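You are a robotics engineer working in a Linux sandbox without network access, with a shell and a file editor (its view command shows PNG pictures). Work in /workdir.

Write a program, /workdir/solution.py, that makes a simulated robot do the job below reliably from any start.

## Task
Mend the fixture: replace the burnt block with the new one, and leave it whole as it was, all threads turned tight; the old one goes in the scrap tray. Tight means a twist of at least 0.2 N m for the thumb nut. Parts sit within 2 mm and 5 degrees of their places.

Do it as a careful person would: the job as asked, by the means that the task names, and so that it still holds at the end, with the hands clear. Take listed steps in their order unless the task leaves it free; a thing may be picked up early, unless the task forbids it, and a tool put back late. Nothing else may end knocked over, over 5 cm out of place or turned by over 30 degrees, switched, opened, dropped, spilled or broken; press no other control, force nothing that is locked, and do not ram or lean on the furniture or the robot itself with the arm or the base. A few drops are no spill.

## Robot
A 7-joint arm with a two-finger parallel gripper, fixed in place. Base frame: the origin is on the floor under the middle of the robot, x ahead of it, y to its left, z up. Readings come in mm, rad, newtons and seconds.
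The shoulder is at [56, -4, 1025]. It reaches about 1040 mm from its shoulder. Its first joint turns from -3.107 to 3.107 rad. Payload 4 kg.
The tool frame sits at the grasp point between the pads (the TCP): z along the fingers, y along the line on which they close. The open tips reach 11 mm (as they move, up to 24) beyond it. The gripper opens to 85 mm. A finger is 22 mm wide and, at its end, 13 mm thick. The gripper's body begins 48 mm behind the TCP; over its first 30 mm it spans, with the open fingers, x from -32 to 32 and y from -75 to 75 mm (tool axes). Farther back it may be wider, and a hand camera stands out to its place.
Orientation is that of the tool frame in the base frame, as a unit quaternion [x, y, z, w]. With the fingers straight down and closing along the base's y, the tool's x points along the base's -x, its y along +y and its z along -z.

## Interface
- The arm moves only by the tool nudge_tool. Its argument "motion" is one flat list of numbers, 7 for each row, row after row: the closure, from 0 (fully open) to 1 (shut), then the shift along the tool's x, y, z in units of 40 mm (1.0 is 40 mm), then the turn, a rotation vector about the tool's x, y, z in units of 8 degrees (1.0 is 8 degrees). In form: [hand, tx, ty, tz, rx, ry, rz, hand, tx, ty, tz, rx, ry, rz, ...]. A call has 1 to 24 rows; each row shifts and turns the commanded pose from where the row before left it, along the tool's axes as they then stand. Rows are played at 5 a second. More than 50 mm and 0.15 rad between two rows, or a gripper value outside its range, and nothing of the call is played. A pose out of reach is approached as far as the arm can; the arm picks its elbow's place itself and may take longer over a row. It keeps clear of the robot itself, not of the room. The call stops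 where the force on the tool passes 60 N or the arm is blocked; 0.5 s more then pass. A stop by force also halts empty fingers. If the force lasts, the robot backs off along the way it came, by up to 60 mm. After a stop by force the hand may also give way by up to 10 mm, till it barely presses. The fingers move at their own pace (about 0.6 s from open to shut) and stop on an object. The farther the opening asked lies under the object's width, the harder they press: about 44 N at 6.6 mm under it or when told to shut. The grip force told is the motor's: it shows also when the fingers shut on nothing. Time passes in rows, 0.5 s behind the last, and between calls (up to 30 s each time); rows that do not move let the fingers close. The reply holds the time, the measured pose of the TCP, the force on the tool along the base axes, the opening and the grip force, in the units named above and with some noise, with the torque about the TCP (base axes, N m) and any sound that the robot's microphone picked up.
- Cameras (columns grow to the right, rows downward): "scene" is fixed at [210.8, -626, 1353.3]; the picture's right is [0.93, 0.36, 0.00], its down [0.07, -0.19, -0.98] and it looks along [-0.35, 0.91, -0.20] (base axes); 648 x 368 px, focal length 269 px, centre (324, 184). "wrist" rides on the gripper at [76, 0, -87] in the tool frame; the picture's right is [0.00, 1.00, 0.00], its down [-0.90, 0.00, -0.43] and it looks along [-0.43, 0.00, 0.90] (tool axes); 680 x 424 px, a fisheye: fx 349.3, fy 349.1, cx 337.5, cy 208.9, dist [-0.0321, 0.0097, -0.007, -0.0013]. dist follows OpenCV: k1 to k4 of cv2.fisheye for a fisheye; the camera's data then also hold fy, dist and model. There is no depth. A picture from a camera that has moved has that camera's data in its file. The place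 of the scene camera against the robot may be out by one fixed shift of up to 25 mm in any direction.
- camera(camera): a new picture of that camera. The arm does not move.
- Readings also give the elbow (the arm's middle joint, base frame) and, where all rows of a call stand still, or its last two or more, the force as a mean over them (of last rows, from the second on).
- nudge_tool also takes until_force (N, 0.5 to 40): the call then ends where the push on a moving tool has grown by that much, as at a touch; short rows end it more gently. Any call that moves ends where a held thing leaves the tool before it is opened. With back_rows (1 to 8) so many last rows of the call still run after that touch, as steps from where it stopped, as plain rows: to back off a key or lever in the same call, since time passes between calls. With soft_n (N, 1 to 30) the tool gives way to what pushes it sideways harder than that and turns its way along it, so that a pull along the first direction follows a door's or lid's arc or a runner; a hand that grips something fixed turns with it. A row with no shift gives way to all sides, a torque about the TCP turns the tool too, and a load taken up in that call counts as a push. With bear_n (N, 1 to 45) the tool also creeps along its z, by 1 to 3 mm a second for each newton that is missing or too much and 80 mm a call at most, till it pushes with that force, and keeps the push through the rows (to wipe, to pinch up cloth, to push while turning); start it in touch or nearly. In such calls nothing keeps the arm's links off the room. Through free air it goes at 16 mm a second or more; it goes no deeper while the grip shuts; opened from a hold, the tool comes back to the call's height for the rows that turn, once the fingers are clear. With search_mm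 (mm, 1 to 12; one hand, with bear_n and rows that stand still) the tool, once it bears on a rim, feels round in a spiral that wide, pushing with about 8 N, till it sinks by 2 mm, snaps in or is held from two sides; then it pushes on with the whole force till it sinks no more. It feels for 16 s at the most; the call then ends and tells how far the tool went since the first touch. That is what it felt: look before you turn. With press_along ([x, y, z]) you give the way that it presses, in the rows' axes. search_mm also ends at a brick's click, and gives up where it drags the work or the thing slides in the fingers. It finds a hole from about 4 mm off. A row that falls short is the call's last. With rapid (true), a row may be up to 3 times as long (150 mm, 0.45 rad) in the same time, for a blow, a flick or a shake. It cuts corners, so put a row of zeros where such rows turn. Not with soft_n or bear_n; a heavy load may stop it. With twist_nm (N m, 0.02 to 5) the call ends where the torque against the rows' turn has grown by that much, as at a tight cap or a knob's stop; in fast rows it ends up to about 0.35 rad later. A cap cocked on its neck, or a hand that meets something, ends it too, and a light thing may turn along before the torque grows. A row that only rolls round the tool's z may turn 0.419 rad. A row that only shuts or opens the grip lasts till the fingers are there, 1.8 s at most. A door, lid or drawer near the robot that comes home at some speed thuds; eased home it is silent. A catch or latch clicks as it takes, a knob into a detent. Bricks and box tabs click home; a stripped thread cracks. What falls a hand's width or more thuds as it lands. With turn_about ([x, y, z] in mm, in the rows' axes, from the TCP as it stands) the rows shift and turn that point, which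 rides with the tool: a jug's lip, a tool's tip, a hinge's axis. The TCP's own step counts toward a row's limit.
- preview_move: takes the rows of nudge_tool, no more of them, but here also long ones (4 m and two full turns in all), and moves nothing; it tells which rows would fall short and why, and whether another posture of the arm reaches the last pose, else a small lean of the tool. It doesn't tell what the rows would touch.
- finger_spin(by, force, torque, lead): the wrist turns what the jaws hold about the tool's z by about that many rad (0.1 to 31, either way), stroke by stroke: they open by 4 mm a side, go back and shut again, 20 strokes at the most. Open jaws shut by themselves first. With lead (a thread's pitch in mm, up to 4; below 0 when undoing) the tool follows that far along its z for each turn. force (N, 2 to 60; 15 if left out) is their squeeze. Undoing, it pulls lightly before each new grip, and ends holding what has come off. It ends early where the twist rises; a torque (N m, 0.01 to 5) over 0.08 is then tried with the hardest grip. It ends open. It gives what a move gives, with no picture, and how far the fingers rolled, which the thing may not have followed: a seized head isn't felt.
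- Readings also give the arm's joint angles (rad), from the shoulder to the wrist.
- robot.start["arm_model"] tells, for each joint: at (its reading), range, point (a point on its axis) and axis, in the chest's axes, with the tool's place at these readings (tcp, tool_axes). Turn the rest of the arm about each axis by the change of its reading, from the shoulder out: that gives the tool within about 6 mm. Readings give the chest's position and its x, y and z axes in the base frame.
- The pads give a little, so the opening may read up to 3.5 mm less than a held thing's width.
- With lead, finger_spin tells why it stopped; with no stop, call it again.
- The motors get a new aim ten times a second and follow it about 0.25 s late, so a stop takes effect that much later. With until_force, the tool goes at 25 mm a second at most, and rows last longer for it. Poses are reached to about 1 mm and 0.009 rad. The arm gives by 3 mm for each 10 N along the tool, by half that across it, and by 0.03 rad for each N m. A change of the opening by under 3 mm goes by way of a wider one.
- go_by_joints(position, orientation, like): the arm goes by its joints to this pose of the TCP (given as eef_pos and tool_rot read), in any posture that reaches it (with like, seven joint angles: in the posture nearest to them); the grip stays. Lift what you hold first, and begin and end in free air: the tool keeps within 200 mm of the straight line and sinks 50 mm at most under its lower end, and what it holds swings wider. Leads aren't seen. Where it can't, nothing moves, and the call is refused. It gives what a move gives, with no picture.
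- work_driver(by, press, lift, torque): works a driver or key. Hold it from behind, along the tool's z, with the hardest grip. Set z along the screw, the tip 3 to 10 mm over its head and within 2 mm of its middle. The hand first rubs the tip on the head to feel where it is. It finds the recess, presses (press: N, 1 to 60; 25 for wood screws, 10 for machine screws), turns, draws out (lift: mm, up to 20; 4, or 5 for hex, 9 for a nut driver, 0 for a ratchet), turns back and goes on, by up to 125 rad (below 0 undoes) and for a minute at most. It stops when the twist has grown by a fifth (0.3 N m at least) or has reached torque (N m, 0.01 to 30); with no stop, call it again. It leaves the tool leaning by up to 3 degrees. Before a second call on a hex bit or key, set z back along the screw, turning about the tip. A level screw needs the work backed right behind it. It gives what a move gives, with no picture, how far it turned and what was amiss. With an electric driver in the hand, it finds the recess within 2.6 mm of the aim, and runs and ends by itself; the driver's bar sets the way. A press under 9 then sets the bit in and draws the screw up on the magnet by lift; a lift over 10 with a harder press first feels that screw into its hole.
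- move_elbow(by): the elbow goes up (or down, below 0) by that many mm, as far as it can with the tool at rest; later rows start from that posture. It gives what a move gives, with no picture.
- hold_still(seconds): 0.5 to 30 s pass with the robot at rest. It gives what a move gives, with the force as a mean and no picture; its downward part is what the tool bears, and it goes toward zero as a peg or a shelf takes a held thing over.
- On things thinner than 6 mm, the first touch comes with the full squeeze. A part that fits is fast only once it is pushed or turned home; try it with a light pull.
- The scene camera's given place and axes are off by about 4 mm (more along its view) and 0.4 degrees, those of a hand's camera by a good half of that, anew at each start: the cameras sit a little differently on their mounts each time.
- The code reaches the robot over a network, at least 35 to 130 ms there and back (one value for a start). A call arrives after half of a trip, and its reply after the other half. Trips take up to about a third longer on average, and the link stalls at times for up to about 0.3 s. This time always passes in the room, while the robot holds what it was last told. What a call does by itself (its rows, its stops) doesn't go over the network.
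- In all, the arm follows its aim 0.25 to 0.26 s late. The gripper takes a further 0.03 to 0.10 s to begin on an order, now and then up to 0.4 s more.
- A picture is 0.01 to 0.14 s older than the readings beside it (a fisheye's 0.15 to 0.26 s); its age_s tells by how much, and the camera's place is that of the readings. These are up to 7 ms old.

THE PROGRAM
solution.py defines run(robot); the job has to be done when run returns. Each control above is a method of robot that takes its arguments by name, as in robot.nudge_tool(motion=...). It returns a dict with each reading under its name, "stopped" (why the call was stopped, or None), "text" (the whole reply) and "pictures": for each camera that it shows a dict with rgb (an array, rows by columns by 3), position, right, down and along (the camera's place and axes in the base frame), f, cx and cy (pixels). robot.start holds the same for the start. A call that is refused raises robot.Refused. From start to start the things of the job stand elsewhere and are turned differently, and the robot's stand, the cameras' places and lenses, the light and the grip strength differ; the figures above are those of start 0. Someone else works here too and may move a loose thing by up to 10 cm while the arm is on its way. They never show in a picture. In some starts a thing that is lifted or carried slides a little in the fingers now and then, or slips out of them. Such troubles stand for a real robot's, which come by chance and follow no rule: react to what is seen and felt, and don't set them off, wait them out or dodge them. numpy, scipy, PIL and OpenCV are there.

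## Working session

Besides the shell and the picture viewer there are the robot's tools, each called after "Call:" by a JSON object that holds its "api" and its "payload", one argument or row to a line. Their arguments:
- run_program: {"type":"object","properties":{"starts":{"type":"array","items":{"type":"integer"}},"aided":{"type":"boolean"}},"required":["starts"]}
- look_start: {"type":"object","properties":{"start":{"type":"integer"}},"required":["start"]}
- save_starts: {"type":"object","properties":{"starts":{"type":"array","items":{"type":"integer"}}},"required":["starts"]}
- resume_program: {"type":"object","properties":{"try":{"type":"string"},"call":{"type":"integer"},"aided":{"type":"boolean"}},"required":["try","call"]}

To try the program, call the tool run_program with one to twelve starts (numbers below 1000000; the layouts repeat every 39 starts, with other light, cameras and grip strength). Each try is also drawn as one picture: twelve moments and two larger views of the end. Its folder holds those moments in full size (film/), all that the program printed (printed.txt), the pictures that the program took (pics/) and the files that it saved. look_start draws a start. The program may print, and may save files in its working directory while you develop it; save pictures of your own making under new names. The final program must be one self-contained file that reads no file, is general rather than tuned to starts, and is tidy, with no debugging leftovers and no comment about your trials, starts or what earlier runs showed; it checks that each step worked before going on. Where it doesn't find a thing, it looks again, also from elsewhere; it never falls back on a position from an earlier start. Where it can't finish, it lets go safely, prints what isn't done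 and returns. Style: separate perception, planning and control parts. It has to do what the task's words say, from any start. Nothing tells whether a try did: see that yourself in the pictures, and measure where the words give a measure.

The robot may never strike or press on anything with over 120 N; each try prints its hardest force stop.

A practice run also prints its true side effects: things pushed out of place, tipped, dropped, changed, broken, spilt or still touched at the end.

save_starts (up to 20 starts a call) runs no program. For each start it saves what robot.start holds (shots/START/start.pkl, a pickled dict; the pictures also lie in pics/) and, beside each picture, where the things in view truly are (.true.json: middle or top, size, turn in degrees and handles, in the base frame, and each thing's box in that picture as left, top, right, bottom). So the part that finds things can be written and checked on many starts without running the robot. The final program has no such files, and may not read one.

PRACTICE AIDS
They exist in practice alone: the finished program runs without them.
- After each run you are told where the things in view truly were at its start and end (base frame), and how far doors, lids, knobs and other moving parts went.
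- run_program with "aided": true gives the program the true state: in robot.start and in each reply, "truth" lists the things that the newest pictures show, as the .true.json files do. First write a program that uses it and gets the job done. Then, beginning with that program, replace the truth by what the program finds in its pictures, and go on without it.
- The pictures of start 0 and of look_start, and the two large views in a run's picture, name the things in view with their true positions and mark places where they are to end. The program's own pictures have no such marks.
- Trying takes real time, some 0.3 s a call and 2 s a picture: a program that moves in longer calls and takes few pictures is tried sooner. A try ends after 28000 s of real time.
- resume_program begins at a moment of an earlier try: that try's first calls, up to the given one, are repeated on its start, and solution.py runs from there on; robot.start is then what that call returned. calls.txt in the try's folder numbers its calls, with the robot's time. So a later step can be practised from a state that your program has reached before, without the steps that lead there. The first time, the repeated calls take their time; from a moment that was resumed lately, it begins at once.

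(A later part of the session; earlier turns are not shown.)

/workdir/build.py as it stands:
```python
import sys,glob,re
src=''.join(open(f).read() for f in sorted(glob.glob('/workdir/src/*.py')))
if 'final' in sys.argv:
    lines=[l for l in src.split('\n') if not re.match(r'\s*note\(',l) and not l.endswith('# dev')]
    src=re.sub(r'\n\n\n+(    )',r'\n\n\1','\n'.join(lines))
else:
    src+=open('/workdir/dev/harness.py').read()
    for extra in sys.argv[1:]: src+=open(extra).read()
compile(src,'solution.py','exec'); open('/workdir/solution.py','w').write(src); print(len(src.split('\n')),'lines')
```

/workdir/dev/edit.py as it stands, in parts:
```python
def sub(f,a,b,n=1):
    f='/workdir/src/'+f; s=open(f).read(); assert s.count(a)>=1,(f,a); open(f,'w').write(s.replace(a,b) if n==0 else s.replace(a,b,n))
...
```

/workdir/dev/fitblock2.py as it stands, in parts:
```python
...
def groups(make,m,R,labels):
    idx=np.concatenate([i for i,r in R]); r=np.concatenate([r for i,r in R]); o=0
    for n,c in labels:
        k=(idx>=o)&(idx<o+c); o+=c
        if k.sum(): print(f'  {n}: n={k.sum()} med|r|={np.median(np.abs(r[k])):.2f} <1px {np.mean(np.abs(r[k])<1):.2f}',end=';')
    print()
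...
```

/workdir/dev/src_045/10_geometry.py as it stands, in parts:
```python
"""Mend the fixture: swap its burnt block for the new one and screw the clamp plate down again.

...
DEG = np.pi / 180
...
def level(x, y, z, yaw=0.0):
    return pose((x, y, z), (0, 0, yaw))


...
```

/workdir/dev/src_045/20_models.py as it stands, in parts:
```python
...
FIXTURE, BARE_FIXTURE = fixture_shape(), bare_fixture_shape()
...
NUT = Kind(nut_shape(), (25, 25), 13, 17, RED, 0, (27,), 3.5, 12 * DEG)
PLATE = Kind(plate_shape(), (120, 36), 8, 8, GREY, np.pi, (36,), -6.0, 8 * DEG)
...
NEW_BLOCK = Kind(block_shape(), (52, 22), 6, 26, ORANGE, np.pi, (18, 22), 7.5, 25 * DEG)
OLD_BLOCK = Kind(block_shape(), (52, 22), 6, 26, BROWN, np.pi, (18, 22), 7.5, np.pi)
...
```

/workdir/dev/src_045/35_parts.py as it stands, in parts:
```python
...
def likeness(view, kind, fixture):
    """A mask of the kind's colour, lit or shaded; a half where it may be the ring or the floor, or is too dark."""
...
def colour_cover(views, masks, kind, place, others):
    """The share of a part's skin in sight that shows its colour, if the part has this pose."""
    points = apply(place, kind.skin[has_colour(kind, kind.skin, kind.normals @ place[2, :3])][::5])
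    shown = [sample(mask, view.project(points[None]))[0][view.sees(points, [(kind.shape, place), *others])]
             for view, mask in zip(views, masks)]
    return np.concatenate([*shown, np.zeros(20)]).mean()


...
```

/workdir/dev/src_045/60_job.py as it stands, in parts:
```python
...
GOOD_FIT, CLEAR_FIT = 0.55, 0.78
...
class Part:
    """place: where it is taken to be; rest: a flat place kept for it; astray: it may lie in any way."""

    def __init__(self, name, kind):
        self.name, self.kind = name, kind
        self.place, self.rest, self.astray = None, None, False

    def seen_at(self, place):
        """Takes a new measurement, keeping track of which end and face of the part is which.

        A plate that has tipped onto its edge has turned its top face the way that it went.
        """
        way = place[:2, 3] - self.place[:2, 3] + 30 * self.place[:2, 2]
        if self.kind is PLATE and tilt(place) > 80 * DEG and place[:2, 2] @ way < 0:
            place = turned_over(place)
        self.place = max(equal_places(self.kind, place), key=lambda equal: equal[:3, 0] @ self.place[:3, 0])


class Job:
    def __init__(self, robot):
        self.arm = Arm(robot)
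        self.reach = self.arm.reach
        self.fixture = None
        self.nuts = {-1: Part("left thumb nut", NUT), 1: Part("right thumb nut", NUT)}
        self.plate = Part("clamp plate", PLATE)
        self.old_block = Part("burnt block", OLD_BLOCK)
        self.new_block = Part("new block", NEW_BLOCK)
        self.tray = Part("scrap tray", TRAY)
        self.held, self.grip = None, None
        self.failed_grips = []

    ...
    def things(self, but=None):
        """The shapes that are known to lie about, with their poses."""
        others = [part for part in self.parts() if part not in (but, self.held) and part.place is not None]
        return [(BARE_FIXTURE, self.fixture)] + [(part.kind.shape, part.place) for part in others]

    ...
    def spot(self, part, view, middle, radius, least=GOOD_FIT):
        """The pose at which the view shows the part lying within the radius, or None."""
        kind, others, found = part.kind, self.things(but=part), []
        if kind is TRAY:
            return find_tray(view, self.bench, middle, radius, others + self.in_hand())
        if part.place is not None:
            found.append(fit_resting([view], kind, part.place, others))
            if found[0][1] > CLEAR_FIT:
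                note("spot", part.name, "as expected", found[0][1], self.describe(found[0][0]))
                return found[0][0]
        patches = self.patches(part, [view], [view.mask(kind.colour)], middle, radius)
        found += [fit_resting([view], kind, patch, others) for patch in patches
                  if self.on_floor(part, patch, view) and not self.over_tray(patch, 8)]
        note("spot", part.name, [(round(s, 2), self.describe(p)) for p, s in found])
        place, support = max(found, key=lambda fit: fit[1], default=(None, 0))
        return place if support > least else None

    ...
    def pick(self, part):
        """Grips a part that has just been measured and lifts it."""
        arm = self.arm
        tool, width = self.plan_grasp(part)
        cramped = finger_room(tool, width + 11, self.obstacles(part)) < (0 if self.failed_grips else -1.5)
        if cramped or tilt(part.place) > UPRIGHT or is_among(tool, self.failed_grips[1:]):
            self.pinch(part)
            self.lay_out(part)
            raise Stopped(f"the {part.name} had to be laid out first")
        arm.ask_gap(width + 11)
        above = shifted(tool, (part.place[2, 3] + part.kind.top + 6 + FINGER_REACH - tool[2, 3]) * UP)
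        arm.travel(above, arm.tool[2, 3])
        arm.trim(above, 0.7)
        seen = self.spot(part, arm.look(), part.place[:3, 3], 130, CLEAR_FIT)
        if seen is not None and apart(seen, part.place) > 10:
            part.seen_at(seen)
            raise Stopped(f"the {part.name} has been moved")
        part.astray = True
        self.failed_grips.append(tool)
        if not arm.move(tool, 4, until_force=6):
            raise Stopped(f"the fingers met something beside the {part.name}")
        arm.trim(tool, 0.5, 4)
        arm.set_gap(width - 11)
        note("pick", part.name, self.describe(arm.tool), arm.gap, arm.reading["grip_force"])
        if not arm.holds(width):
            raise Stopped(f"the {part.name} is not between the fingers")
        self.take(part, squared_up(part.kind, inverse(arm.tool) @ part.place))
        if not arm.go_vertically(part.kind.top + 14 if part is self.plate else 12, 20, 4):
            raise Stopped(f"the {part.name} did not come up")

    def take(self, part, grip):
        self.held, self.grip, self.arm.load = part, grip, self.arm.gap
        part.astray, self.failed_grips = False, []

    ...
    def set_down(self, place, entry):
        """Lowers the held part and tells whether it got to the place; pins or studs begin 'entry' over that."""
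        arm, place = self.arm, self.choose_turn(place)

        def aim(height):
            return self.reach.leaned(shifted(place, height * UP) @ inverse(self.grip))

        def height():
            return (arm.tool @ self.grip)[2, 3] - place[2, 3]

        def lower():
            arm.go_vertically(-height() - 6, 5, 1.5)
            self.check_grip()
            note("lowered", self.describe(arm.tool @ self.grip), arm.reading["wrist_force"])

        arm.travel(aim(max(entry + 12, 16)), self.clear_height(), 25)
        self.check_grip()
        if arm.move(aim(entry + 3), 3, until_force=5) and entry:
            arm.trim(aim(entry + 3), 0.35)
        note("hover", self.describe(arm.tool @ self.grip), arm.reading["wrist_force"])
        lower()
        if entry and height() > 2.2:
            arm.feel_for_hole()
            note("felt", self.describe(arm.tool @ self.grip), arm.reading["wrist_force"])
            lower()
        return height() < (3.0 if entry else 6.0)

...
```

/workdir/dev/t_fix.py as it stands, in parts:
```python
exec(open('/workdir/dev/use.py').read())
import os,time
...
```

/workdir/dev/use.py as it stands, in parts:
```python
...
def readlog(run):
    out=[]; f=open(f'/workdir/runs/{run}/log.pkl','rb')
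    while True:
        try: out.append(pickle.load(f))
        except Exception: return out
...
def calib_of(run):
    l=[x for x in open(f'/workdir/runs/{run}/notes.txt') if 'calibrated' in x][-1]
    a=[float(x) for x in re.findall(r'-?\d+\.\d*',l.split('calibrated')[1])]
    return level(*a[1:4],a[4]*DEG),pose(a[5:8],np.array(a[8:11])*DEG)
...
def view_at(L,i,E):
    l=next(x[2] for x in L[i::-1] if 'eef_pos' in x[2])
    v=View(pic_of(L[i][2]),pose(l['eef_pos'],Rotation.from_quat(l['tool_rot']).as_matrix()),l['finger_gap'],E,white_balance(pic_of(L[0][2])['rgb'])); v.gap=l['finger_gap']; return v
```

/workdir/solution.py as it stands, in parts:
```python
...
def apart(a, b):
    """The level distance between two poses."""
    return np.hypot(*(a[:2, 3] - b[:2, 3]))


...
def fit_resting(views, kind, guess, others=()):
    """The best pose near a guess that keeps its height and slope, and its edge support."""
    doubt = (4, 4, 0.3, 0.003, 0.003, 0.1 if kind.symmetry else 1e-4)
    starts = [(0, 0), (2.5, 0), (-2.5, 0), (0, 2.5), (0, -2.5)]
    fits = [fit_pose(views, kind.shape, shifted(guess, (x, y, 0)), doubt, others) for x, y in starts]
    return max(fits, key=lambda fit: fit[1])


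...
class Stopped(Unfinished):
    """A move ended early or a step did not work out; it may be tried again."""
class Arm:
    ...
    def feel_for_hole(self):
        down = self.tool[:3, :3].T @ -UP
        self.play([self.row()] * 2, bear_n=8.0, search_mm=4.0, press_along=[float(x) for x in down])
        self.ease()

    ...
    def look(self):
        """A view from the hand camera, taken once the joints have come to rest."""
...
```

View /tmp/b.png

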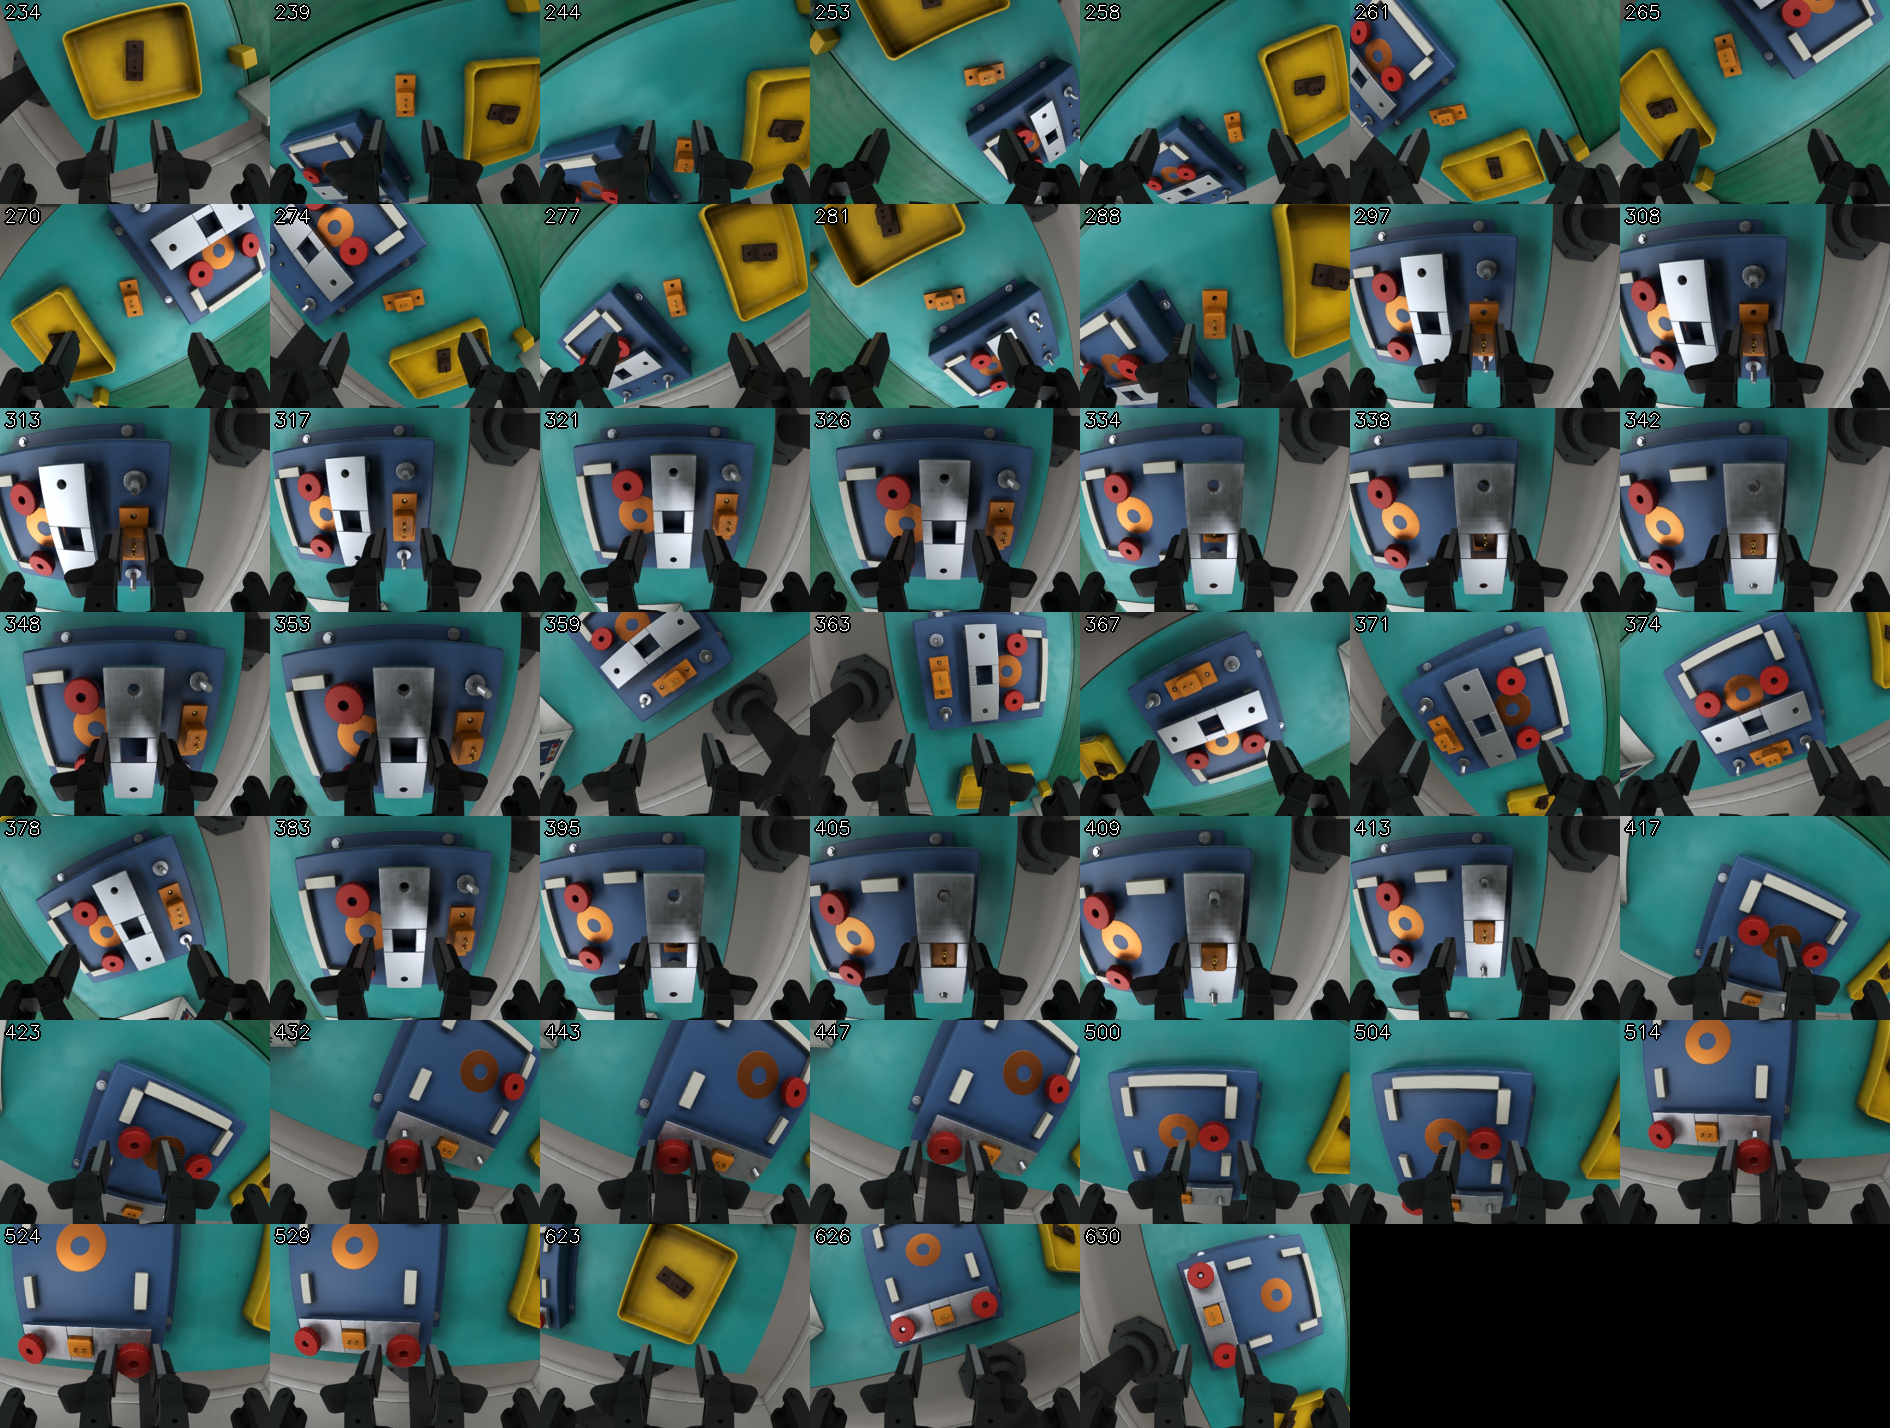

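View /tmp/c.png

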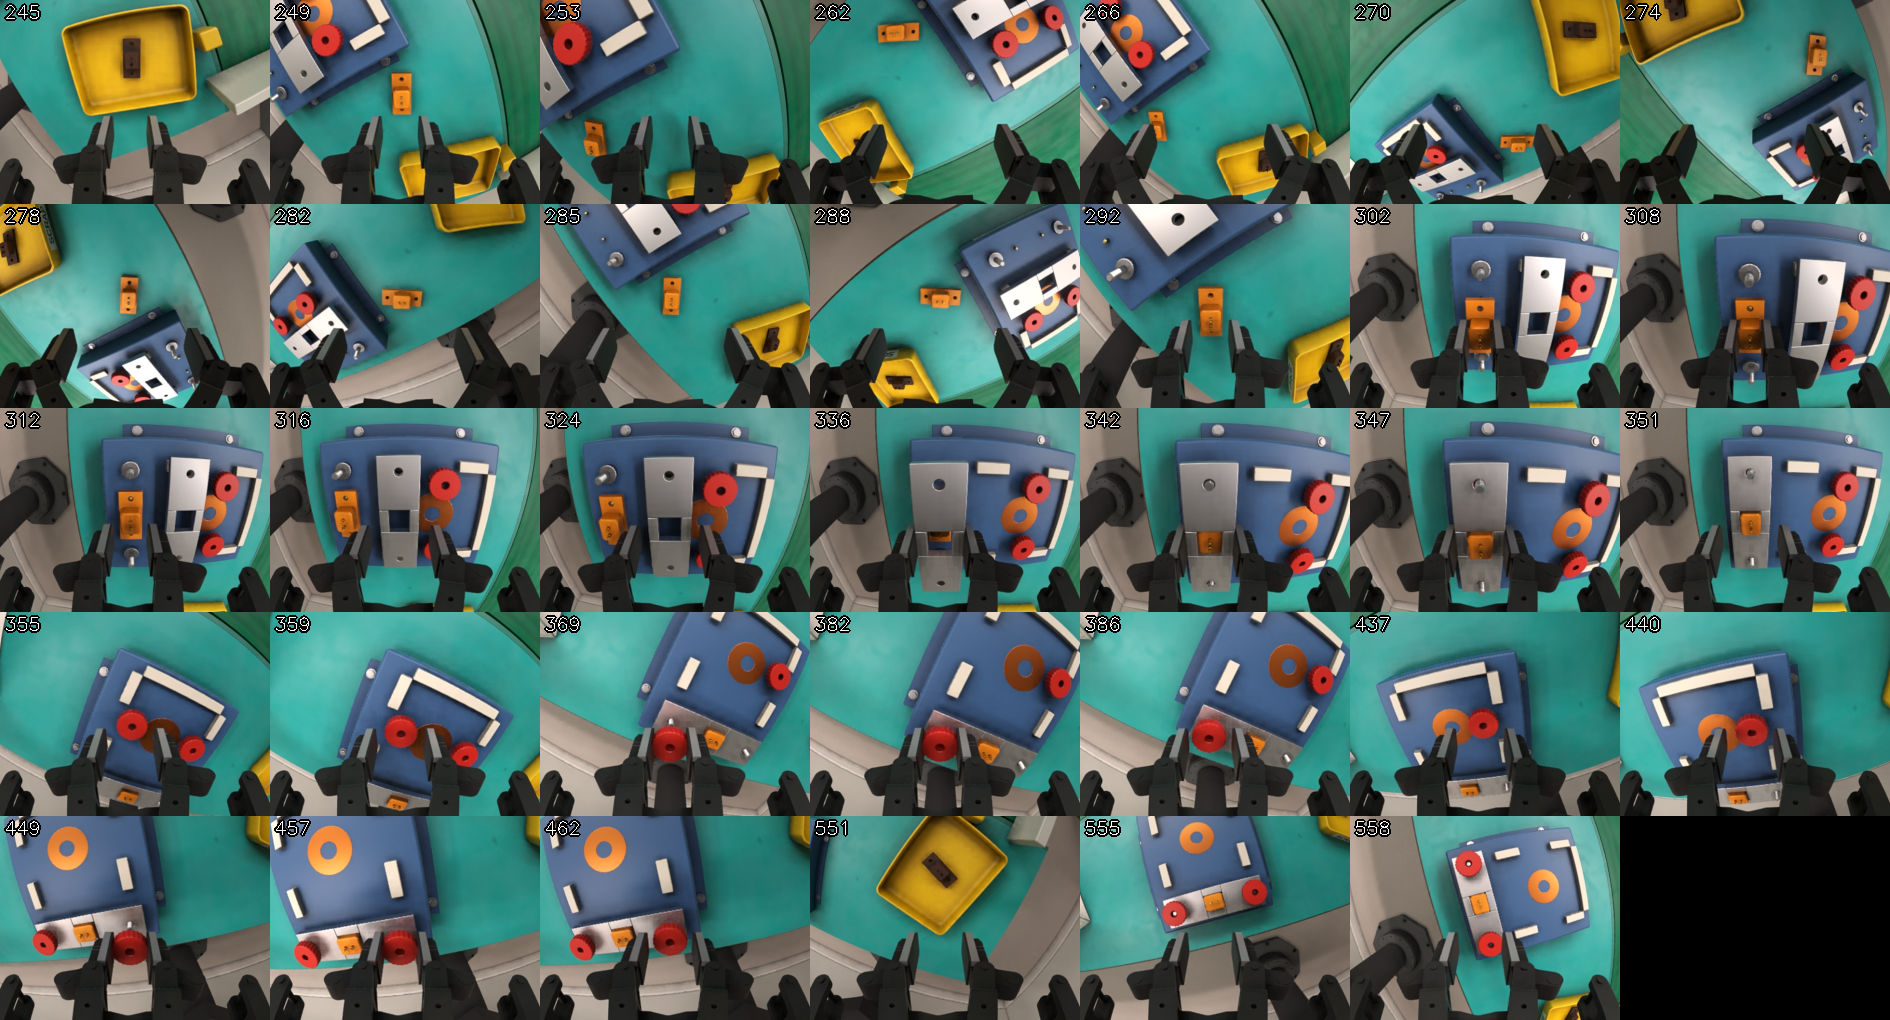

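```bash
cd /workdir && cat > dev/last_look.py <<'E'
exec(open('/workdir/dev/use.py').read())
def note(*a): pass
KIND={'clamp plate':PLATE,'burnt block':OLD_BLOCK,'new block':NEW_BLOCK,'left thumb nut':NUT,'right thumb nut':NUT}
def parse(s,F):
    x,y,z,yaw=[float(a) for a in re.match(r'\((.*),(.*),(.*) yaw (\S+)',s).groups()]
    return F@level(x,y,z,yaw*DEG)
out=[]; rng=np.random.default_rng(0)
for d in sorted(glob.glob('/workdir/runs/04[3457]_*')):
    run=d.split('/')[-1]; N=open(d+'/notes.txt').read().split('\n')
    if not any('calibrated' in l for l in N): continue
    F,E=calib_of(run); L=readlog(run)
    for k,l in enumerate(N):
        m=re.match(r'\[(\d+)\] pick (.*?) \(',l)
        if not m: continue
        name=m.group(2); p=N[k-1]
        if '] spot '+name not in p: print('?',run,p[:80]); continue
        i=int(p[1:p.index(']')]); v=view_at(L,i,E); kind=KIND[name]
        ok='is not between' not in N[k+1]
        if 'as expected' in p:
            sup=float(p.split('as expected')[1].split()[0]); pl=parse(p[p.index('('):],F)
        else:
            a=re.findall(r"\(([\d.]+), '(\([^']*)'\)",p.replace('np.float64',''))
            if not a: a=re.findall(r"\(\(?([\d.]+)\)?, '(\([^']*)'\)",p.replace('np.float64',''))
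            sup=float(a[0][0]); pl=parse(a[0][1],F)
        mask=likeness(v,kind,F); others=[(BARE_FIXTURE,F)]
        cov=colour_cover([v],[mask],kind,pl,others)
        out.append((name,sup,cov,ok,run,i))
pickle.dump(out,open('/tmp/last.pkl','wb'))
for name in KIND:
    a=np.array([o[1:3] for o in out if o[0]==name and o[3]])
    print(name,len(a),'support',np.percentile(a[:,0],[0,2,10,50]),'cover',np.percentile(a[:,1],[0,2,10,50]))
print([o for o in out if not o[3] or o[1]<0.78])
E
time python3 dev/last_look.py; grep -B3 -E "fingers met something" runs/04[3457]_*/notes.txt | cut -c1-220
```

```text
clamp plate 100 support [0.82 0.84 0.88 0.92] cover [0.81 0.82 0.82 0.84]
burnt block 49 support [0.57 0.61 0.71 0.82] cover [0.46 0.62 0.64 0.7 ]
new block 52 support [0.78 0.83 0.89 0.95] cover [0.72 0.74 0.76 0.8 ]
left thumb nut 52 support [0.74 0.76 0.8  0.85] cover [0.54 0.81 0.83 0.85]
right thumb nut 49 support [0.61 0.72 0.78 0.86] cover [0.82 0.83 0.84 0.86]
[('burnt block', 0.77, np.float64(0.6749144387901376), True, '043_start0', 176), ('burnt block', 0.61, np.float64(0.4553840088457077), True, '043_start16', 179), ('left thumb nut', 0.76, np.float64(0.8475005278716217), True, '043_start16', 283), ('right thumb nut', 0.61, np.float64(0.8565456081081081), True, '043_start16', 350), ('burnt block', 0.72, np.float64(0.683157984124714), True, '043_start2114', 180), ('burnt block', 0.7, np.float64(0.6627484982837528), True, '043_start2148', 163), ('burnt block', 0.72, np.float64(0.717516447368421), True, '044_start15', 162), ('burnt block', 0.73, np.float64(0.7321522440545244), True, '044_start2020', 173), ('new block', 0.0, np.float64(0.0), False, '044_start2020', 210), ('burnt block', 0.75, np.float64(0.7168817934782609), True, '044_start2067', 181), ('left thumb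 nut', 0.77, np.float64(0.8470744680851063), True, '044_start2067', 289), ('burnt block', 0.69, np.float64(0.6859248287192393), True, '044_start4', 183), ('burnt block', 0.63, np.float64(0.7367705922067901), True, '045_start2132', 212), ('right thumb nut', 0.77, np.float64(0.8489087975543478), True, '045_start2133', 544), ('burnt block', 0.72, np.float64(0.7299032521802326), True, '045_start2135', 228), ('burnt block', 0.71, np.float64(0.6762662541946308), True, '045_start2136', 325), ('burnt block', 0.57, np.float64(0.6824012586805556), True, '045_start2138', 168), ('left thumb nut', 0.74, np.float64(0.8772211489470109), True, '045_start2138', 334), ('right thumb nut', 0.74, np.float64(0.8656479465505464), True, '045_start2138', 427), ('burnt block', 0.71, np.float64(0.7259442364728009), True, '047_start15', 170), ('burnt block', 0.76, np.float64(0.7139588100686499), True, '047_start2020', 169), ('burnt block', 0.76, np.float64(0.7383107054814385), True, '047_start2067', 172), ('right thumb nut', 0.72, np.float64(0.8543425529233871), True, '047_start2067', 345)]
runs/043_start2144/notes.txt-[363] examined right thumb nut (-15.9,48.2,-0.0 yaw 45.3 tilt 0.0 ends -0) (-15.9,47.9,0.1 yaw -107.4 tilt 1.8 ends 2) 0.83
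runs/043_start2144/notes.txt-[376] examined right thumb nut (-15.9,47.9,0.1 yaw -107.4 tilt 1.8 ends 2) (-15.3,47.9,0.2 yaw 112.0 tilt 1.5 ends -1) 0.85
runs/043_start2144/notes.txt-[382] spot right thumb nut as expected 0.89 (-15.2,48.0,0.3 yaw -88.0 tilt 1.5 ends 1)
runs/043_start2144/notes.txt:[383] MISHAP the fingers met something beside the right thumb nut t: 617.6 | eef_pos: [230.6, 647.7, 817.4] | tool_rot: [1.0, 0.006, -0.003, 0.004] | wrist_force: [0.3, -0.3, 1.0] | moment: [
real	0m16.553s
user	0m16.227s
sys	0m0.728s
```

```bash
cd /workdir && cat dev/p_moved.py && python3 - <<'E'
exec(open('dev/edit.py').read())
sub('60_job.py','''        seen = self.spot(part, arm.look(), part.place[:3, 3], 130, CLEAR_FIT)
        if seen is not None and apart(seen, part.place) > 10:
            part.seen_at(seen)
            raise Stopped(f"the {part.name} has been moved")
''','''        part.doubted = not self.is_still_there(part) and not part.doubted
        if part.doubted:
            raise Stopped(f"the {part.name} is no longer under the hand")
''')
sub('60_job.py','''    def take(self, part, grip):
''','''    def is_still_there(self, part):
        """Whether a fresh look shows the part where it was last measured."""
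        seen, support = fit_resting([self.arm.look()], part.kind, part.place, self.things(part))
        note("last look", part.name, support, apart(seen, part.place))
        return support > GOOD_FIT and apart(seen, part.place) < 4

    def take(self, part, grip):
''')
sub('60_job.py','''    """place: where it is taken to be; rest: a flat place kept for it; astray: it may lie in any way."""
''','''    """What is known of a loose thing.

    place: where it is taken to be; rest: a flat place kept for it; astray: it may lie in any way;
    doubted: the last look before a grip missed it, so it gets measured once more.
    """
''')
sub('60_job.py','''        self.place, self.rest, self.astray = None, None, False
''','''        self.place, self.rest = None, None
        self.astray, self.doubted = False, False
''')
sub('60_job.py','''        if entry and height() > 2.2:
            arm.feel_for_hole()
''','''        caught_at = np.inf
        while entry and 2.2 < height() < caught_at - 2:
            caught_at = height()
            arm.feel_for_hole()
''')
E
diff -r dev/src_045 src; python3 build.py
```

```text
# whole job; between two steps the robot itself shifts a parked nut and then forgets that it did
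_job_run = _run
def _run(robot):
    rng = np.random.default_rng(int(abs(robot.start["eef_pos"][0] * 10 + robot.start["eef_pos"][1] * 1000)) + 3)
    steps = Job.steps
    case = CASES[int(round(robot.start["eef_pos"][0] * 10)) % len(CASES)] if PICK is None else PICK(robot)
    def new_steps(self):
        out = steps(self)
        at, side, x, y, z = case
        def meddle():
            nut = self.nuts[side]; note("MEDDLE", case)
            self.put(nut, self.on_fixture(x, y, z)); nut.place = nut.rest; note("MEDDLED")
        out.insert(at, ("meddle", meddle)); return out
    Job.steps = new_steps
    _job_run(robot)
CASES = [(3, 1, -22, 40, 0), (5, 1, 4, -3, 0), (2, -1, 33, 86, 0), (7, 1, 20, 45, 0), (7, -1, -115, 90, -35), (3, 1, 25, 38, 0)]
_KEYS = {(241, 388, 1064): 0, (327, 324, 1040): 1, (449, 114, 1037): 2, (160, 431, 1059): 3, (380, 344, 1046): 4, (190, 414, 1097): 5}
def PICK(robot):
    key = tuple(round(v) for v in robot.start["eef_pos"])
    return CASES[_KEYS.get(key, 0)]
diff -r dev/src_045/60_job.py src/60_job.py
16c16,20
<     """place: where it is taken to be; rest: a flat place kept for it; astray: it may lie in any way."""
---
>     """What is known of a loose thing.
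> 
>     place: where it is taken to be; rest: a flat place kept for it; astray: it may lie in any way;
>     doubted: the last look before a grip missed it, so it gets measured once more.
>     """
20c24,25
<         self.place, self.rest, self.astray = None, None, False
---
>         self.place, self.rest = None, None
>         self.astray, self.doubted = False, False
341,344c346,348
<         seen = self.spot(part, arm.look(), part.place[:3, 3], 130, CLEAR_FIT)
<         if seen is not None and apart(seen, part.place) > 10:
<             part.seen_at(seen)
<             raise Stopped(f"the {part.name} has been moved")
---
>         part.doubted = not self.is_still_there(part) and not part.doubted
>         if part.doubted:
>             raise Stopped(f"the {part.name} is no longer under the hand")
357a362,367
>     def is_still_there(self, part):
>         """Whether a fresh look shows the part where it was last measured."""
>         seen, support = fit_resting([self.arm.look()], part.kind, part.place, self.things(part))
>         note("last look", part.name, support, apart(seen, part.place))
>         return support > GOOD_FIT and apart(seen, part.place) < 4
> 
441c451,453
<         if entry and height() > 2.2:
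---
>         caught_at = np.inf
>         while entry and 2.2 < height() < caught_at - 2:
>             caught_at = height()
1786 lines
```

Call:
{"api": "run_program", "payload": {
  "starts": [881506,171644,832049,127852,2020,2144,16,2138,2058,2102,950696,193855],
  "aided": true
}}

```text
start 881506: the program ran to its end; ended at 791 s after 463 calls; force stops 0; side effects: none; picture: runs/049_start881506/film.png
truly, at the start (base frame, mm): new block middle [473.0, 544.0, 763.0], turned -155.0 degrees; clamp plate middle [278.0, 532.0, 795.0], turned -45.0 degrees; thumb nut middle [245.0, 565.0, 807.0], turned -45.0 degrees; thumb nut middle [310.0, 500.0, 807.0], turned -45.0 degrees; burnt block middle [278.0, 532.0, 798.0], turned -45.0 degrees; scrap tray top [511.0, 412.0, 754.0], turned -56.0 degrees
truly, at the end (base frame, mm): new block middle [278.0, 532.0, 798.0], turned 134.0 degrees; clamp plate middle [278.0, 533.0, 795.0], turned -45.0 degrees; thumb nut middle [245.0, 565.0, 807.0], turned 39.0 degrees; thumb nut middle [310.0, 500.0, 807.0], turned 173.0 degrees; burnt block middle [510.0, 410.0, 767.0], turned -70.0 degrees; scrap tray top [511.0, 412.0, 754.0], turned -56.0 degrees; scrap tray middle [511.0, 412.0, 765.0], turned -56.0 degrees
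The fixture is mended.

start 171644: the program ran to its end; ended at 778 s after 447 calls; force stops 0; side effects: none; picture: runs/049_start171644/film.png
truly, at the start (base frame, mm): new block middle [448.0, 596.0, 763.0], turned -71.0 degrees; clamp plate middle [278.0, 603.0, 795.0], turned -45.0 degrees; thumb nut middle [245.0, 636.0, 807.0], turned -45.0 degrees; thumb nut middle [310.0, 571.0, 807.0], turned -45.0 degrees; burnt block middle [278.0, 603.0, 798.0], turned -45.0 degrees; scrap tray top [568.0, 490.0, 754.0], turned -61.0 degrees
truly, at the end (base frame, mm): new block middle [278.0, 603.0, 798.0], turned -45.0 degrees; clamp plate middle [278.0, 603.0, 795.0], turned -45.0 degrees; thumb nut middle [245.0, 636.0, 807.0], turned 35.0 degrees; thumb nut middle [310.0, 571.0, 807.0], turned 168.0 degrees; burnt block middle [566.0, 490.0, 767.0], turned -71.0 degrees; scrap tray top [568.0, 490.0, 754.0], turned -61.0 degrees; scrap tray middle [568.0, 490.0, 765.0], turned -61.0 degrees
The fixture is mended.

start 832049: the program ran to its end; ended at 853 s after 523 calls; force stops 0; side effects: none; picture: runs/049_start832049/film.png
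truly, at the start (base frame, mm): new block middle [399.0, 444.0, 763.0], turned -84.0 degrees; clamp plate middle [278.0, 532.0, 795.0], turned -45.0 degrees; thumb nut middle [245.0, 565.0, 807.0], turned -45.0 degrees; thumb nut middle [310.0, 500.0, 807.0], turned -45.0 degrees; burnt block middle [278.0, 532.0, 798.0], turned -45.0 degrees; scrap tray top [538.0, 413.0, 754.0], turned -38.0 degrees
truly, at the end (base frame, mm): new block middle [278.0, 533.0, 798.0], turned -45.0 degrees; clamp plate middle [278.0, 533.0, 795.0], turned -45.0 degrees; thumb nut middle [245.0, 565.0, 807.0], turned 32.0 degrees; thumb nut middle [310.0, 500.0, 807.0], turned 171.0 degrees; burnt block middle [537.0, 415.0, 767.0], turned -72.0 degrees; scrap tray top [538.0, 413.0, 754.0], turned -38.0 degrees; scrap tray middle [538.0, 413.0, 765.0], turned -38.0 degrees
The fixture is mended.

start 127852: the program ran to its end; ended at 827 s after 462 calls; force stops 0; side effects: none; picture: runs/049_start127852/film.png
truly, at the start (base frame, mm): new block middle [370.0, 539.0, 763.0], turned 18.0 degrees; clamp plate middle [243.0, 639.0, 795.0], turned -45.0 degrees; thumb nut middle [210.0, 671.0, 807.0], turned -45.0 degrees; thumb nut middle [275.0, 606.0, 807.0], turned -45.0 degrees; burnt block middle [243.0, 639.0, 798.0], turned -45.0 degrees; scrap tray top [535.0, 481.0, 754.0], turned -35.0 degrees
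truly, at the end (base frame, mm): new block middle [243.0, 639.0, 798.0], turned -45.0 degrees; clamp plate middle [242.0, 638.0, 795.0], turned -45.0 degrees; thumb nut middle [210.0, 671.0, 807.0], turned -167.0 degrees; thumb nut middle [275.0, 606.0, 807.0], turned 168.0 degrees; burnt block middle [534.0, 482.0, 767.0], turned -74.0 degrees; scrap tray top [535.0, 481.0, 754.0], turned -35.0 degrees; scrap tray middle [535.0, 481.0, 765.0], turned -35.0 degrees; leaflet middle [61.0, 958.0, 883.0], turned -37.0 degrees
The fixture is mended.

start 2020: the program ran to its end; ended at 800 s after 455 calls; force stops 0; side effects: none; picture: runs/049_start2020/film.png
truly, at the start (base frame, mm): new block middle [315.0, 522.0, 763.0], turned -52.0 degrees; clamp plate middle [243.0, 639.0, 795.0], turned -45.0 degrees; thumb nut middle [210.0, 671.0, 807.0], turned -45.0 degrees; thumb nut middle [275.0, 606.0, 807.0], turned -45.0 degrees; scrap tray top [492.0, 552.0, 754.0], turned -47.0 degrees
truly, at the end (base frame, mm): new block middle [243.0, 639.0, 798.0], turned -45.0 degrees; clamp plate middle [243.0, 638.0, 795.0], turned -45.0 degrees; thumb nut middle [210.0, 671.0, 807.0], turned -175.0 degrees; thumb nut middle [275.0, 606.0, 807.0], turned 162.0 degrees; burnt block middle [491.0, 550.0, 767.0], turned -67.0 degrees; scrap tray top [492.0, 552.0, 754.0], turned -47.0 degrees; scrap tray middle [492.0, 552.0, 765.0], turned -47.0 degrees
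The fixture is mended.

start 2144: the program ran to its end; ended at 835 s after 503 calls; force stops 0; side effects: none; picture: runs/049_start2144/film.png
truly, at the start (base frame, mm): new block middle [422.0, 548.0, 763.0], turned 140.0 degrees; clamp plate middle [207.0, 603.0, 795.0], turned -45.0 degrees; thumb nut middle [175.0, 636.0, 807.0], turned -45.0 degrees; thumb nut middle [240.0, 571.0, 807.0], turned -45.0 degrees; burnt block middle [207.0, 603.0, 798.0], turned -45.0 degrees; scrap tray top [507.0, 452.0, 754.0], turned -35.0 degrees
truly, at the end (base frame, mm): new block middle [207.0, 603.0, 798.0], turned 135.0 degrees; clamp plate middle [207.0, 603.0, 795.0], turned -45.0 degrees; thumb nut middle [175.0, 636.0, 807.0], turned -170.0 degrees; thumb nut middle [240.0, 571.0, 807.0], turned 171.0 degrees; burnt block middle [505.0, 452.0, 767.0], turned -76.0 degrees; scrap tray top [507.0, 452.0, 754.0], turned -35.0 degrees; scrap tray middle [507.0, 452.0, 765.0], turned -35.0 degrees; leaflet middle [-5.0, 940.0, 883.0], turned -32.0 degrees
The fixture is mended.

start 16: the program ran to its end; ended at 779 s after 451 calls; force stops 0; side effects: none; picture: runs/049_start16/film.png
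truly, at the start (base frame, mm): new block middle [373.0, 497.0, 763.0], turned 13.0 degrees; clamp plate middle [207.0, 532.0, 795.0], turned -45.0 degrees; thumb nut middle [175.0, 565.0, 807.0], turned -45.0 degrees; thumb nut middle [240.0, 500.0, 807.0], turned -45.0 degrees; burnt block middle [207.0, 532.0, 798.0], turned -45.0 degrees; scrap tray top [481.0, 400.0, 754.0], turned -42.0 degrees; scrap tray middle [481.0, 400.0, 765.0], turned -42.0 degrees
truly, at the end (base frame, mm): new block middle [207.0, 532.0, 798.0], turned -46.0 degrees; clamp plate middle [208.0, 532.0, 795.0], turned -45.0 degrees; thumb nut middle [175.0, 565.0, 807.0], turned -165.0 degrees; thumb nut middle [240.0, 500.0, 807.0], turned 170.0 degrees; burnt block middle [481.0, 401.0, 767.0], turned -76.0 degrees; scrap tray top [481.0, 400.0, 754.0], turned -42.0 degrees; scrap tray middle [481.0, 400.0, 765.0], turned -42.0 degrees
The fixture is mended.

start 2138: the program ran to its end; ended at 786 s after 453 calls; force stops 0; side effects: none; picture: runs/049_start2138/film.png
truly, at the start (base frame, mm): new block middle [105.0, 768.0, 763.0], turned -94.0 degrees; clamp plate middle [136.0, 603.0, 795.0], turned -45.0 degrees; thumb nut middle [104.0, 636.0, 807.0], turned -45.0 degrees; thumb nut middle [169.0, 571.0, 807.0], turned -45.0 degrees; burnt block middle [136.0, 603.0, 798.0], turned -45.0 degrees; scrap tray top [342.0, 490.0, 754.0], turned -42.0 degrees
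truly, at the end (base frame, mm): new block middle [136.0, 603.0, 798.0], turned -45.0 degrees; clamp plate middle [136.0, 603.0, 795.0], turned -45.0 degrees; thumb nut middle [104.0, 636.0, 807.0], turned -177.0 degrees; thumb nut middle [169.0, 571.0, 807.0], turned 177.0 degrees; burnt block middle [342.0, 489.0, 767.0], turned -67.0 degrees; scrap tray top [342.0, 490.0, 754.0], turned -42.0 degrees; scrap tray middle [342.0, 490.0, 765.0], turned -42.0 degrees
The fixture is mended.

start 2058: the program ran to its end; ended at 837 s after 491 calls; force stops 0; side effects: none; picture: runs/049_start2058/film.png
truly, at the start (base frame, mm): new block middle [318.0, 508.0, 763.0], turned -122.0 degrees; clamp plate middle [207.0, 603.0, 795.0], turned -45.0 degrees; thumb nut middle [175.0, 636.0, 807.0], turned -45.0 degrees; thumb nut middle [240.0, 571.0, 807.0], turned -45.0 degrees; burnt block middle [207.0, 603.0, 798.0], turned -45.0 degrees; scrap tray top [507.0, 434.0, 754.0], turned -41.0 degrees; scrap tray middle [507.0, 434.0, 765.0], turned -41.0 degrees
truly, at the end (base frame, mm): new block middle [207.0, 603.0, 798.0], turned -45.0 degrees; clamp plate middle [208.0, 603.0, 795.0], turned -45.0 degrees; thumb nut middle [175.0, 636.0, 807.0], turned -170.0 degrees; thumb nut middle [240.0, 571.0, 807.0], turned 174.0 degrees; burnt block middle [506.0, 435.0, 767.0], turned -76.0 degrees; scrap tray top [507.0, 434.0, 754.0], turned -41.0 degrees; scrap tray middle [507.0, 434.0, 765.0], turned -41.0 degrees
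The fixture is mended.

start 2102: the program ran to its end; ended at 801 s after 455 calls; force stops 0; side effects: none; picture: runs/049_start2102/film.png
truly, at the start (base frame, mm): new block middle [439.0, 417.0, 763.0], turned -139.0 degrees; clamp plate middle [278.0, 462.0, 795.0], turned -45.0 degrees; thumb nut middle [245.0, 494.0, 807.0], turned -45.0 degrees; thumb nut middle [310.0, 429.0, 807.0], turned -45.0 degrees; burnt block middle [278.0, 462.0, 798.0], turned -45.0 degrees; scrap tray top [559.0, 300.0, 754.0], turned -16.0 degrees; scrap tray middle [559.0, 300.0, 765.0], turned -16.0 degrees
truly, at the end (base frame, mm): new block middle [278.0, 462.0, 798.0], turned -45.0 degrees; clamp plate middle [278.0, 462.0, 795.0], turned -45.0 degrees; thumb nut middle [245.0, 494.0, 807.0], turned 25.0 degrees; thumb nut middle [310.0, 429.0, 807.0], turned -176.0 degrees; burnt block middle [558.0, 297.0, 767.0], turned -79.0 degrees; scrap tray top [559.0, 300.0, 754.0], turned -16.0 degrees; scrap tray middle [559.0, 300.0, 765.0], turned -16.0 degrees; leaflet middle [70.0, 788.0, 883.0], turned -32.0 degrees
The fixture is mended.

start 950696: the program ran to its end; ended at 818 s after 489 calls; force stops 0; side effects: none; picture: runs/049_start950696/film.png
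truly, at the start (base frame, mm): new block middle [105.0, 768.0, 763.0], turned -94.0 degrees; clamp plate middle [136.0, 603.0, 795.0], turned -45.0 degrees; thumb nut middle [104.0, 636.0, 807.0], turned -45.0 degrees; thumb nut middle [169.0, 571.0, 807.0], turned -45.0 degrees; burnt block middle [136.0, 603.0, 798.0], turned -45.0 degrees; scrap tray top [342.0, 490.0, 754.0], turned -42.0 degrees; scrap tray middle [342.0, 490.0, 765.0], turned -42.0 degrees
truly, at the end (base frame, mm): new block middle [136.0, 603.0, 798.0], turned -45.0 degrees; clamp plate middle [136.0, 604.0, 795.0], turned -45.0 degrees; thumb nut middle [104.0, 636.0, 807.0], turned -167.0 degrees; thumb nut middle [169.0, 571.0, 807.0], turned 176.0 degrees; burnt block middle [342.0, 487.0, 767.0], turned -68.0 degrees; scrap tray top [342.0, 490.0, 754.0], turned -42.0 degrees; scrap tray middle [342.0, 490.0, 765.0], turned -42.0 degrees
The fixture is mended.

start 193855: the program ran to its end; ended at 842 s after 500 calls; force stops 0; side effects: none; picture: runs/049_start193855/film.png
truly, at the start (base frame, mm): new block middle [354.0, 332.0, 763.0], turned 124.0 degrees; clamp plate middle [278.0, 462.0, 795.0], turned -45.0 degrees; thumb nut middle [245.0, 494.0, 807.0], turned -45.0 degrees; thumb nut middle [310.0, 429.0, 807.0], turned -45.0 degrees; burnt block middle [278.0, 462.0, 798.0], turned -45.0 degrees; scrap tray top [494.0, 357.0, 754.0], turned 125.0 degrees; scrap tray middle [494.0, 357.0, 765.0], turned 125.0 degrees
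truly, at the end (base frame, mm): new block middle [278.0, 461.0, 798.0], turned 135.0 degrees; clamp plate middle [278.0, 461.0, 795.0], turned -45.0 degrees; thumb nut middle [245.0, 494.0, 807.0], turned 30.0 degrees; thumb nut middle [310.0, 429.0, 807.0], turned 177.0 degrees; burnt block middle [495.0, 359.0, 767.0], turned -71.0 degrees; scrap tray top [494.0, 357.0, 754.0], turned 125.0 degrees; scrap tray middle [494.0, 357.0, 765.0], turned 125.0 degrees
The fixture is mended.
```

```bash
cd /workdir; grep -E "MISHAP|NO ROOM" runs/049_*/notes.txt | cut -c1-140; grep -h "last look" runs/049_*/notes.txt | awk '{print $(NF-1), $NF, $4, $5}' | sort -n | head -8; echo; grep -h "last look" runs/049_*/notes.txt | awk '{print $NF, $(NF-1), $4, $5}' | sort -rn | head -5; python3 - <<'E'
import glob
for f in sorted(glob.glob('/workdir/runs/049_*/notes.txt')):
    L=[l for l in open(f) if any(k in l for k in ('] hover','] felt','] lowered'))]
    s=''.join('h' if 'hover' in l else 'f' if 'felt' in l else '' for l in L)
    print(f.split('/')[-2],s)
E
grep -B2 -A8 "no longer" runs/049_*/notes.txt | cut -c1-210 | head -60
```

```text
runs/049_start193855/notes.txt:[208] MISHAP the new block is no longer under the hand t: 366.9 | eef_pos: [354.3, 331.0, 805.1] | tool_rot: 
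runs/049_start2020/notes.txt:[115] MISHAP the part left the fingers t: 274.9 | eef_pos: [275.4, 605.8, 848.5] | tool_rot: [-0.219, 0.976, 0.
runs/049_start2102/notes.txt:[143] MISHAP the part left the fingers t: 303.7 | eef_pos: [278.0, 461.6, 832.3] | tool_rot: [0.384, 0.923, 0.0
runs/049_start2138/notes.txt:[152] MISHAP the part left the fingers t: 298.6 | eef_pos: [136.0, 602.6, 843.7] | tool_rot: [0.382, 0.924, 0.0
runs/049_start2138/notes.txt:[236] MISHAP the part left the fingers t: 391.6 | eef_pos: [104.7, 765.2, 792.5] | tool_rot: [0.733, 0.677, 0.0
runs/049_start832049/notes.txt:[158] MISHAP the part left the fingers t: 297.7 | eef_pos: [312.6, 567.3, 844.5] | tool_rot: [0.384, 0.923, 0
runs/049_start832049/notes.txt:[190] MISHAP the clamp plate had to be laid out first t: 367.0 | eef_pos: [337.9, 562.1, 857.7] | tool_rot: [
runs/049_start950696/notes.txt:[297] MISHAP the part left the fingers t: 461.0 | eef_pos: [173.8, 692.6, 844.9] | tool_rot: [0.842, 0.54, 0.
0.04 1.64 new block
0.60 0.10 burnt block
0.68 0.06 right thumb
0.68 0.12 burnt block
0.68 0.15 burnt block
0.68 0.23 left thumb
0.72 0.21 left thumb
0.73 0.44 burnt block

1.64 0.04 new block
1.24 0.91 clamp plate
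1.22 0.94 clamp plate
1.08 0.96 clamp plate
0.86 0.94 clamp plate
049_start127852 hhhhhhfhh
049_start16 hhhhhfhhh
049_start171644 hhhhhhfhh
049_start193855 hhhhhfhfhfh
049_start2020 hhhhhhfhfh
049_start2058 hhhhhhhh
049_start2102 hhhhhhfhh
049_start2138 hhhhhhhh
049_start2144 hhhhhfhfhh
049_start832049 hhhhhhh
049_start881506 hhhhhfhfhh
049_start950696 hhhhhhhh
runs/049_start193855/notes.txt-[204] spot right thumb nut [(0.0, '(37.4,88.5,0.2 yaw -90.2 tilt 0.0 ends -0)')]
runs/049_start193855/notes.txt-[208] last look new block 0.04 1.64
runs/049_start193855/notes.txt:[208] MISHAP the new block is no longer under the hand t: 366.9 | eef_pos: [354.3, 331.0, 805.1] | tool_rot: [0.469, 0.883, -0.002, 0.002] | wrist_force: [-0.1, 0.4, 0.5] | mean f
runs/049_start193855/notes.txt-[213] spot new block [(0.06, '(148.8,-36.7,-35.0 yaw 171.3 tilt 0.0 ends -0)')]
runs/049_start193855/notes.txt-[228] spot left thumb nut as expected 0.87 (-36.4,89.6,0.4 yaw 129.8 tilt 0.0 ends -0)
runs/049_start193855/notes.txt-[228] spot left thumb nut [(0.0, '(-36.4,88.7,0.3 yaw 129.8 tilt 0.0 ends -0)')]
runs/049_start193855/notes.txt-[228] spot left thumb nut as expected 0.89 (-35.8,89.1,0.3 yaw 129.8 tilt 0.0 ends -0)
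runs/049_start193855/notes.txt-[228] spot left thumb nut [(0.0, '(-36.4,88.7,0.3 yaw 129.8 tilt 0.0 ends -0)')]
runs/049_start193855/notes.txt-[228] spot right thumb nut as expected 0.90 (38.1,89.0,0.2 yaw -90.2 tilt 0.0 ends -0)
runs/049_start193855/notes.txt-[228] spot right thumb nut [(0.0, '(37.4,88.5,0.2 yaw -90.2 tilt 0.0 ends -0)')]
runs/049_start193855/notes.txt-[228] spot right thumb nut as expected 0.87 (38.2,88.8,0.2 yaw -90.2 tilt 0.0 ends -0)
```

```bash
cd /workdir && cp -r src dev/src_050 && python3 build.py final && md5sum solution.py && cp solution.py dev/solution_final_050.py && awk 'length>120 {print FNR": "length}' solution.py; grep -nE "note\(|# dev|open\(|pickle|truth" solution.py; diff dev/solution_final_046.py solution.py
```

```text
1724 lines
7aac0854ea0f951cf921a7a0caf50c3e  solution.py
1051c1051,1055
<     """place: where it is taken to be; rest: a flat place kept for it; astray: it may lie in any way."""
---
>     """What is known of a loose thing.
> 
>     place: where it is taken to be; rest: a flat place kept for it; astray: it may lie in any way;
>     doubted: the last look before a grip missed it, so it gets measured once more.
>     """
1055c1059,1060
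<         self.place, self.rest, self.astray = None, None, False
---
>         self.place, self.rest = None, None
>         self.astray, self.doubted = False, False
1368,1371c1373,1375
<         seen = self.spot(part, arm.look(), part.place[:3, 3], 130, CLEAR_FIT)
<         if seen is not None and apart(seen, part.place) > 10:
<             part.seen_at(seen)
<             raise Stopped(f"the {part.name} has been moved")
---
>         part.doubted = not self.is_still_there(part) and not part.doubted
>         if part.doubted:
>             raise Stopped(f"the {part.name} is no longer under the hand")
1383a1388,1392
>     def is_still_there(self, part):
>         """Whether a fresh look shows the part where it was last measured."""
>         seen, support = fit_resting([self.arm.look()], part.kind, part.place, self.things(part))
>         return support > GOOD_FIT and apart(seen, part.place) < 4
> 
1459c1468,1470
<         if entry and height() > 2.2:
---
>         caught_at = np.inf
>         while entry and 2.2 < height() < caught_at - 2:
>             caught_at = height()
```

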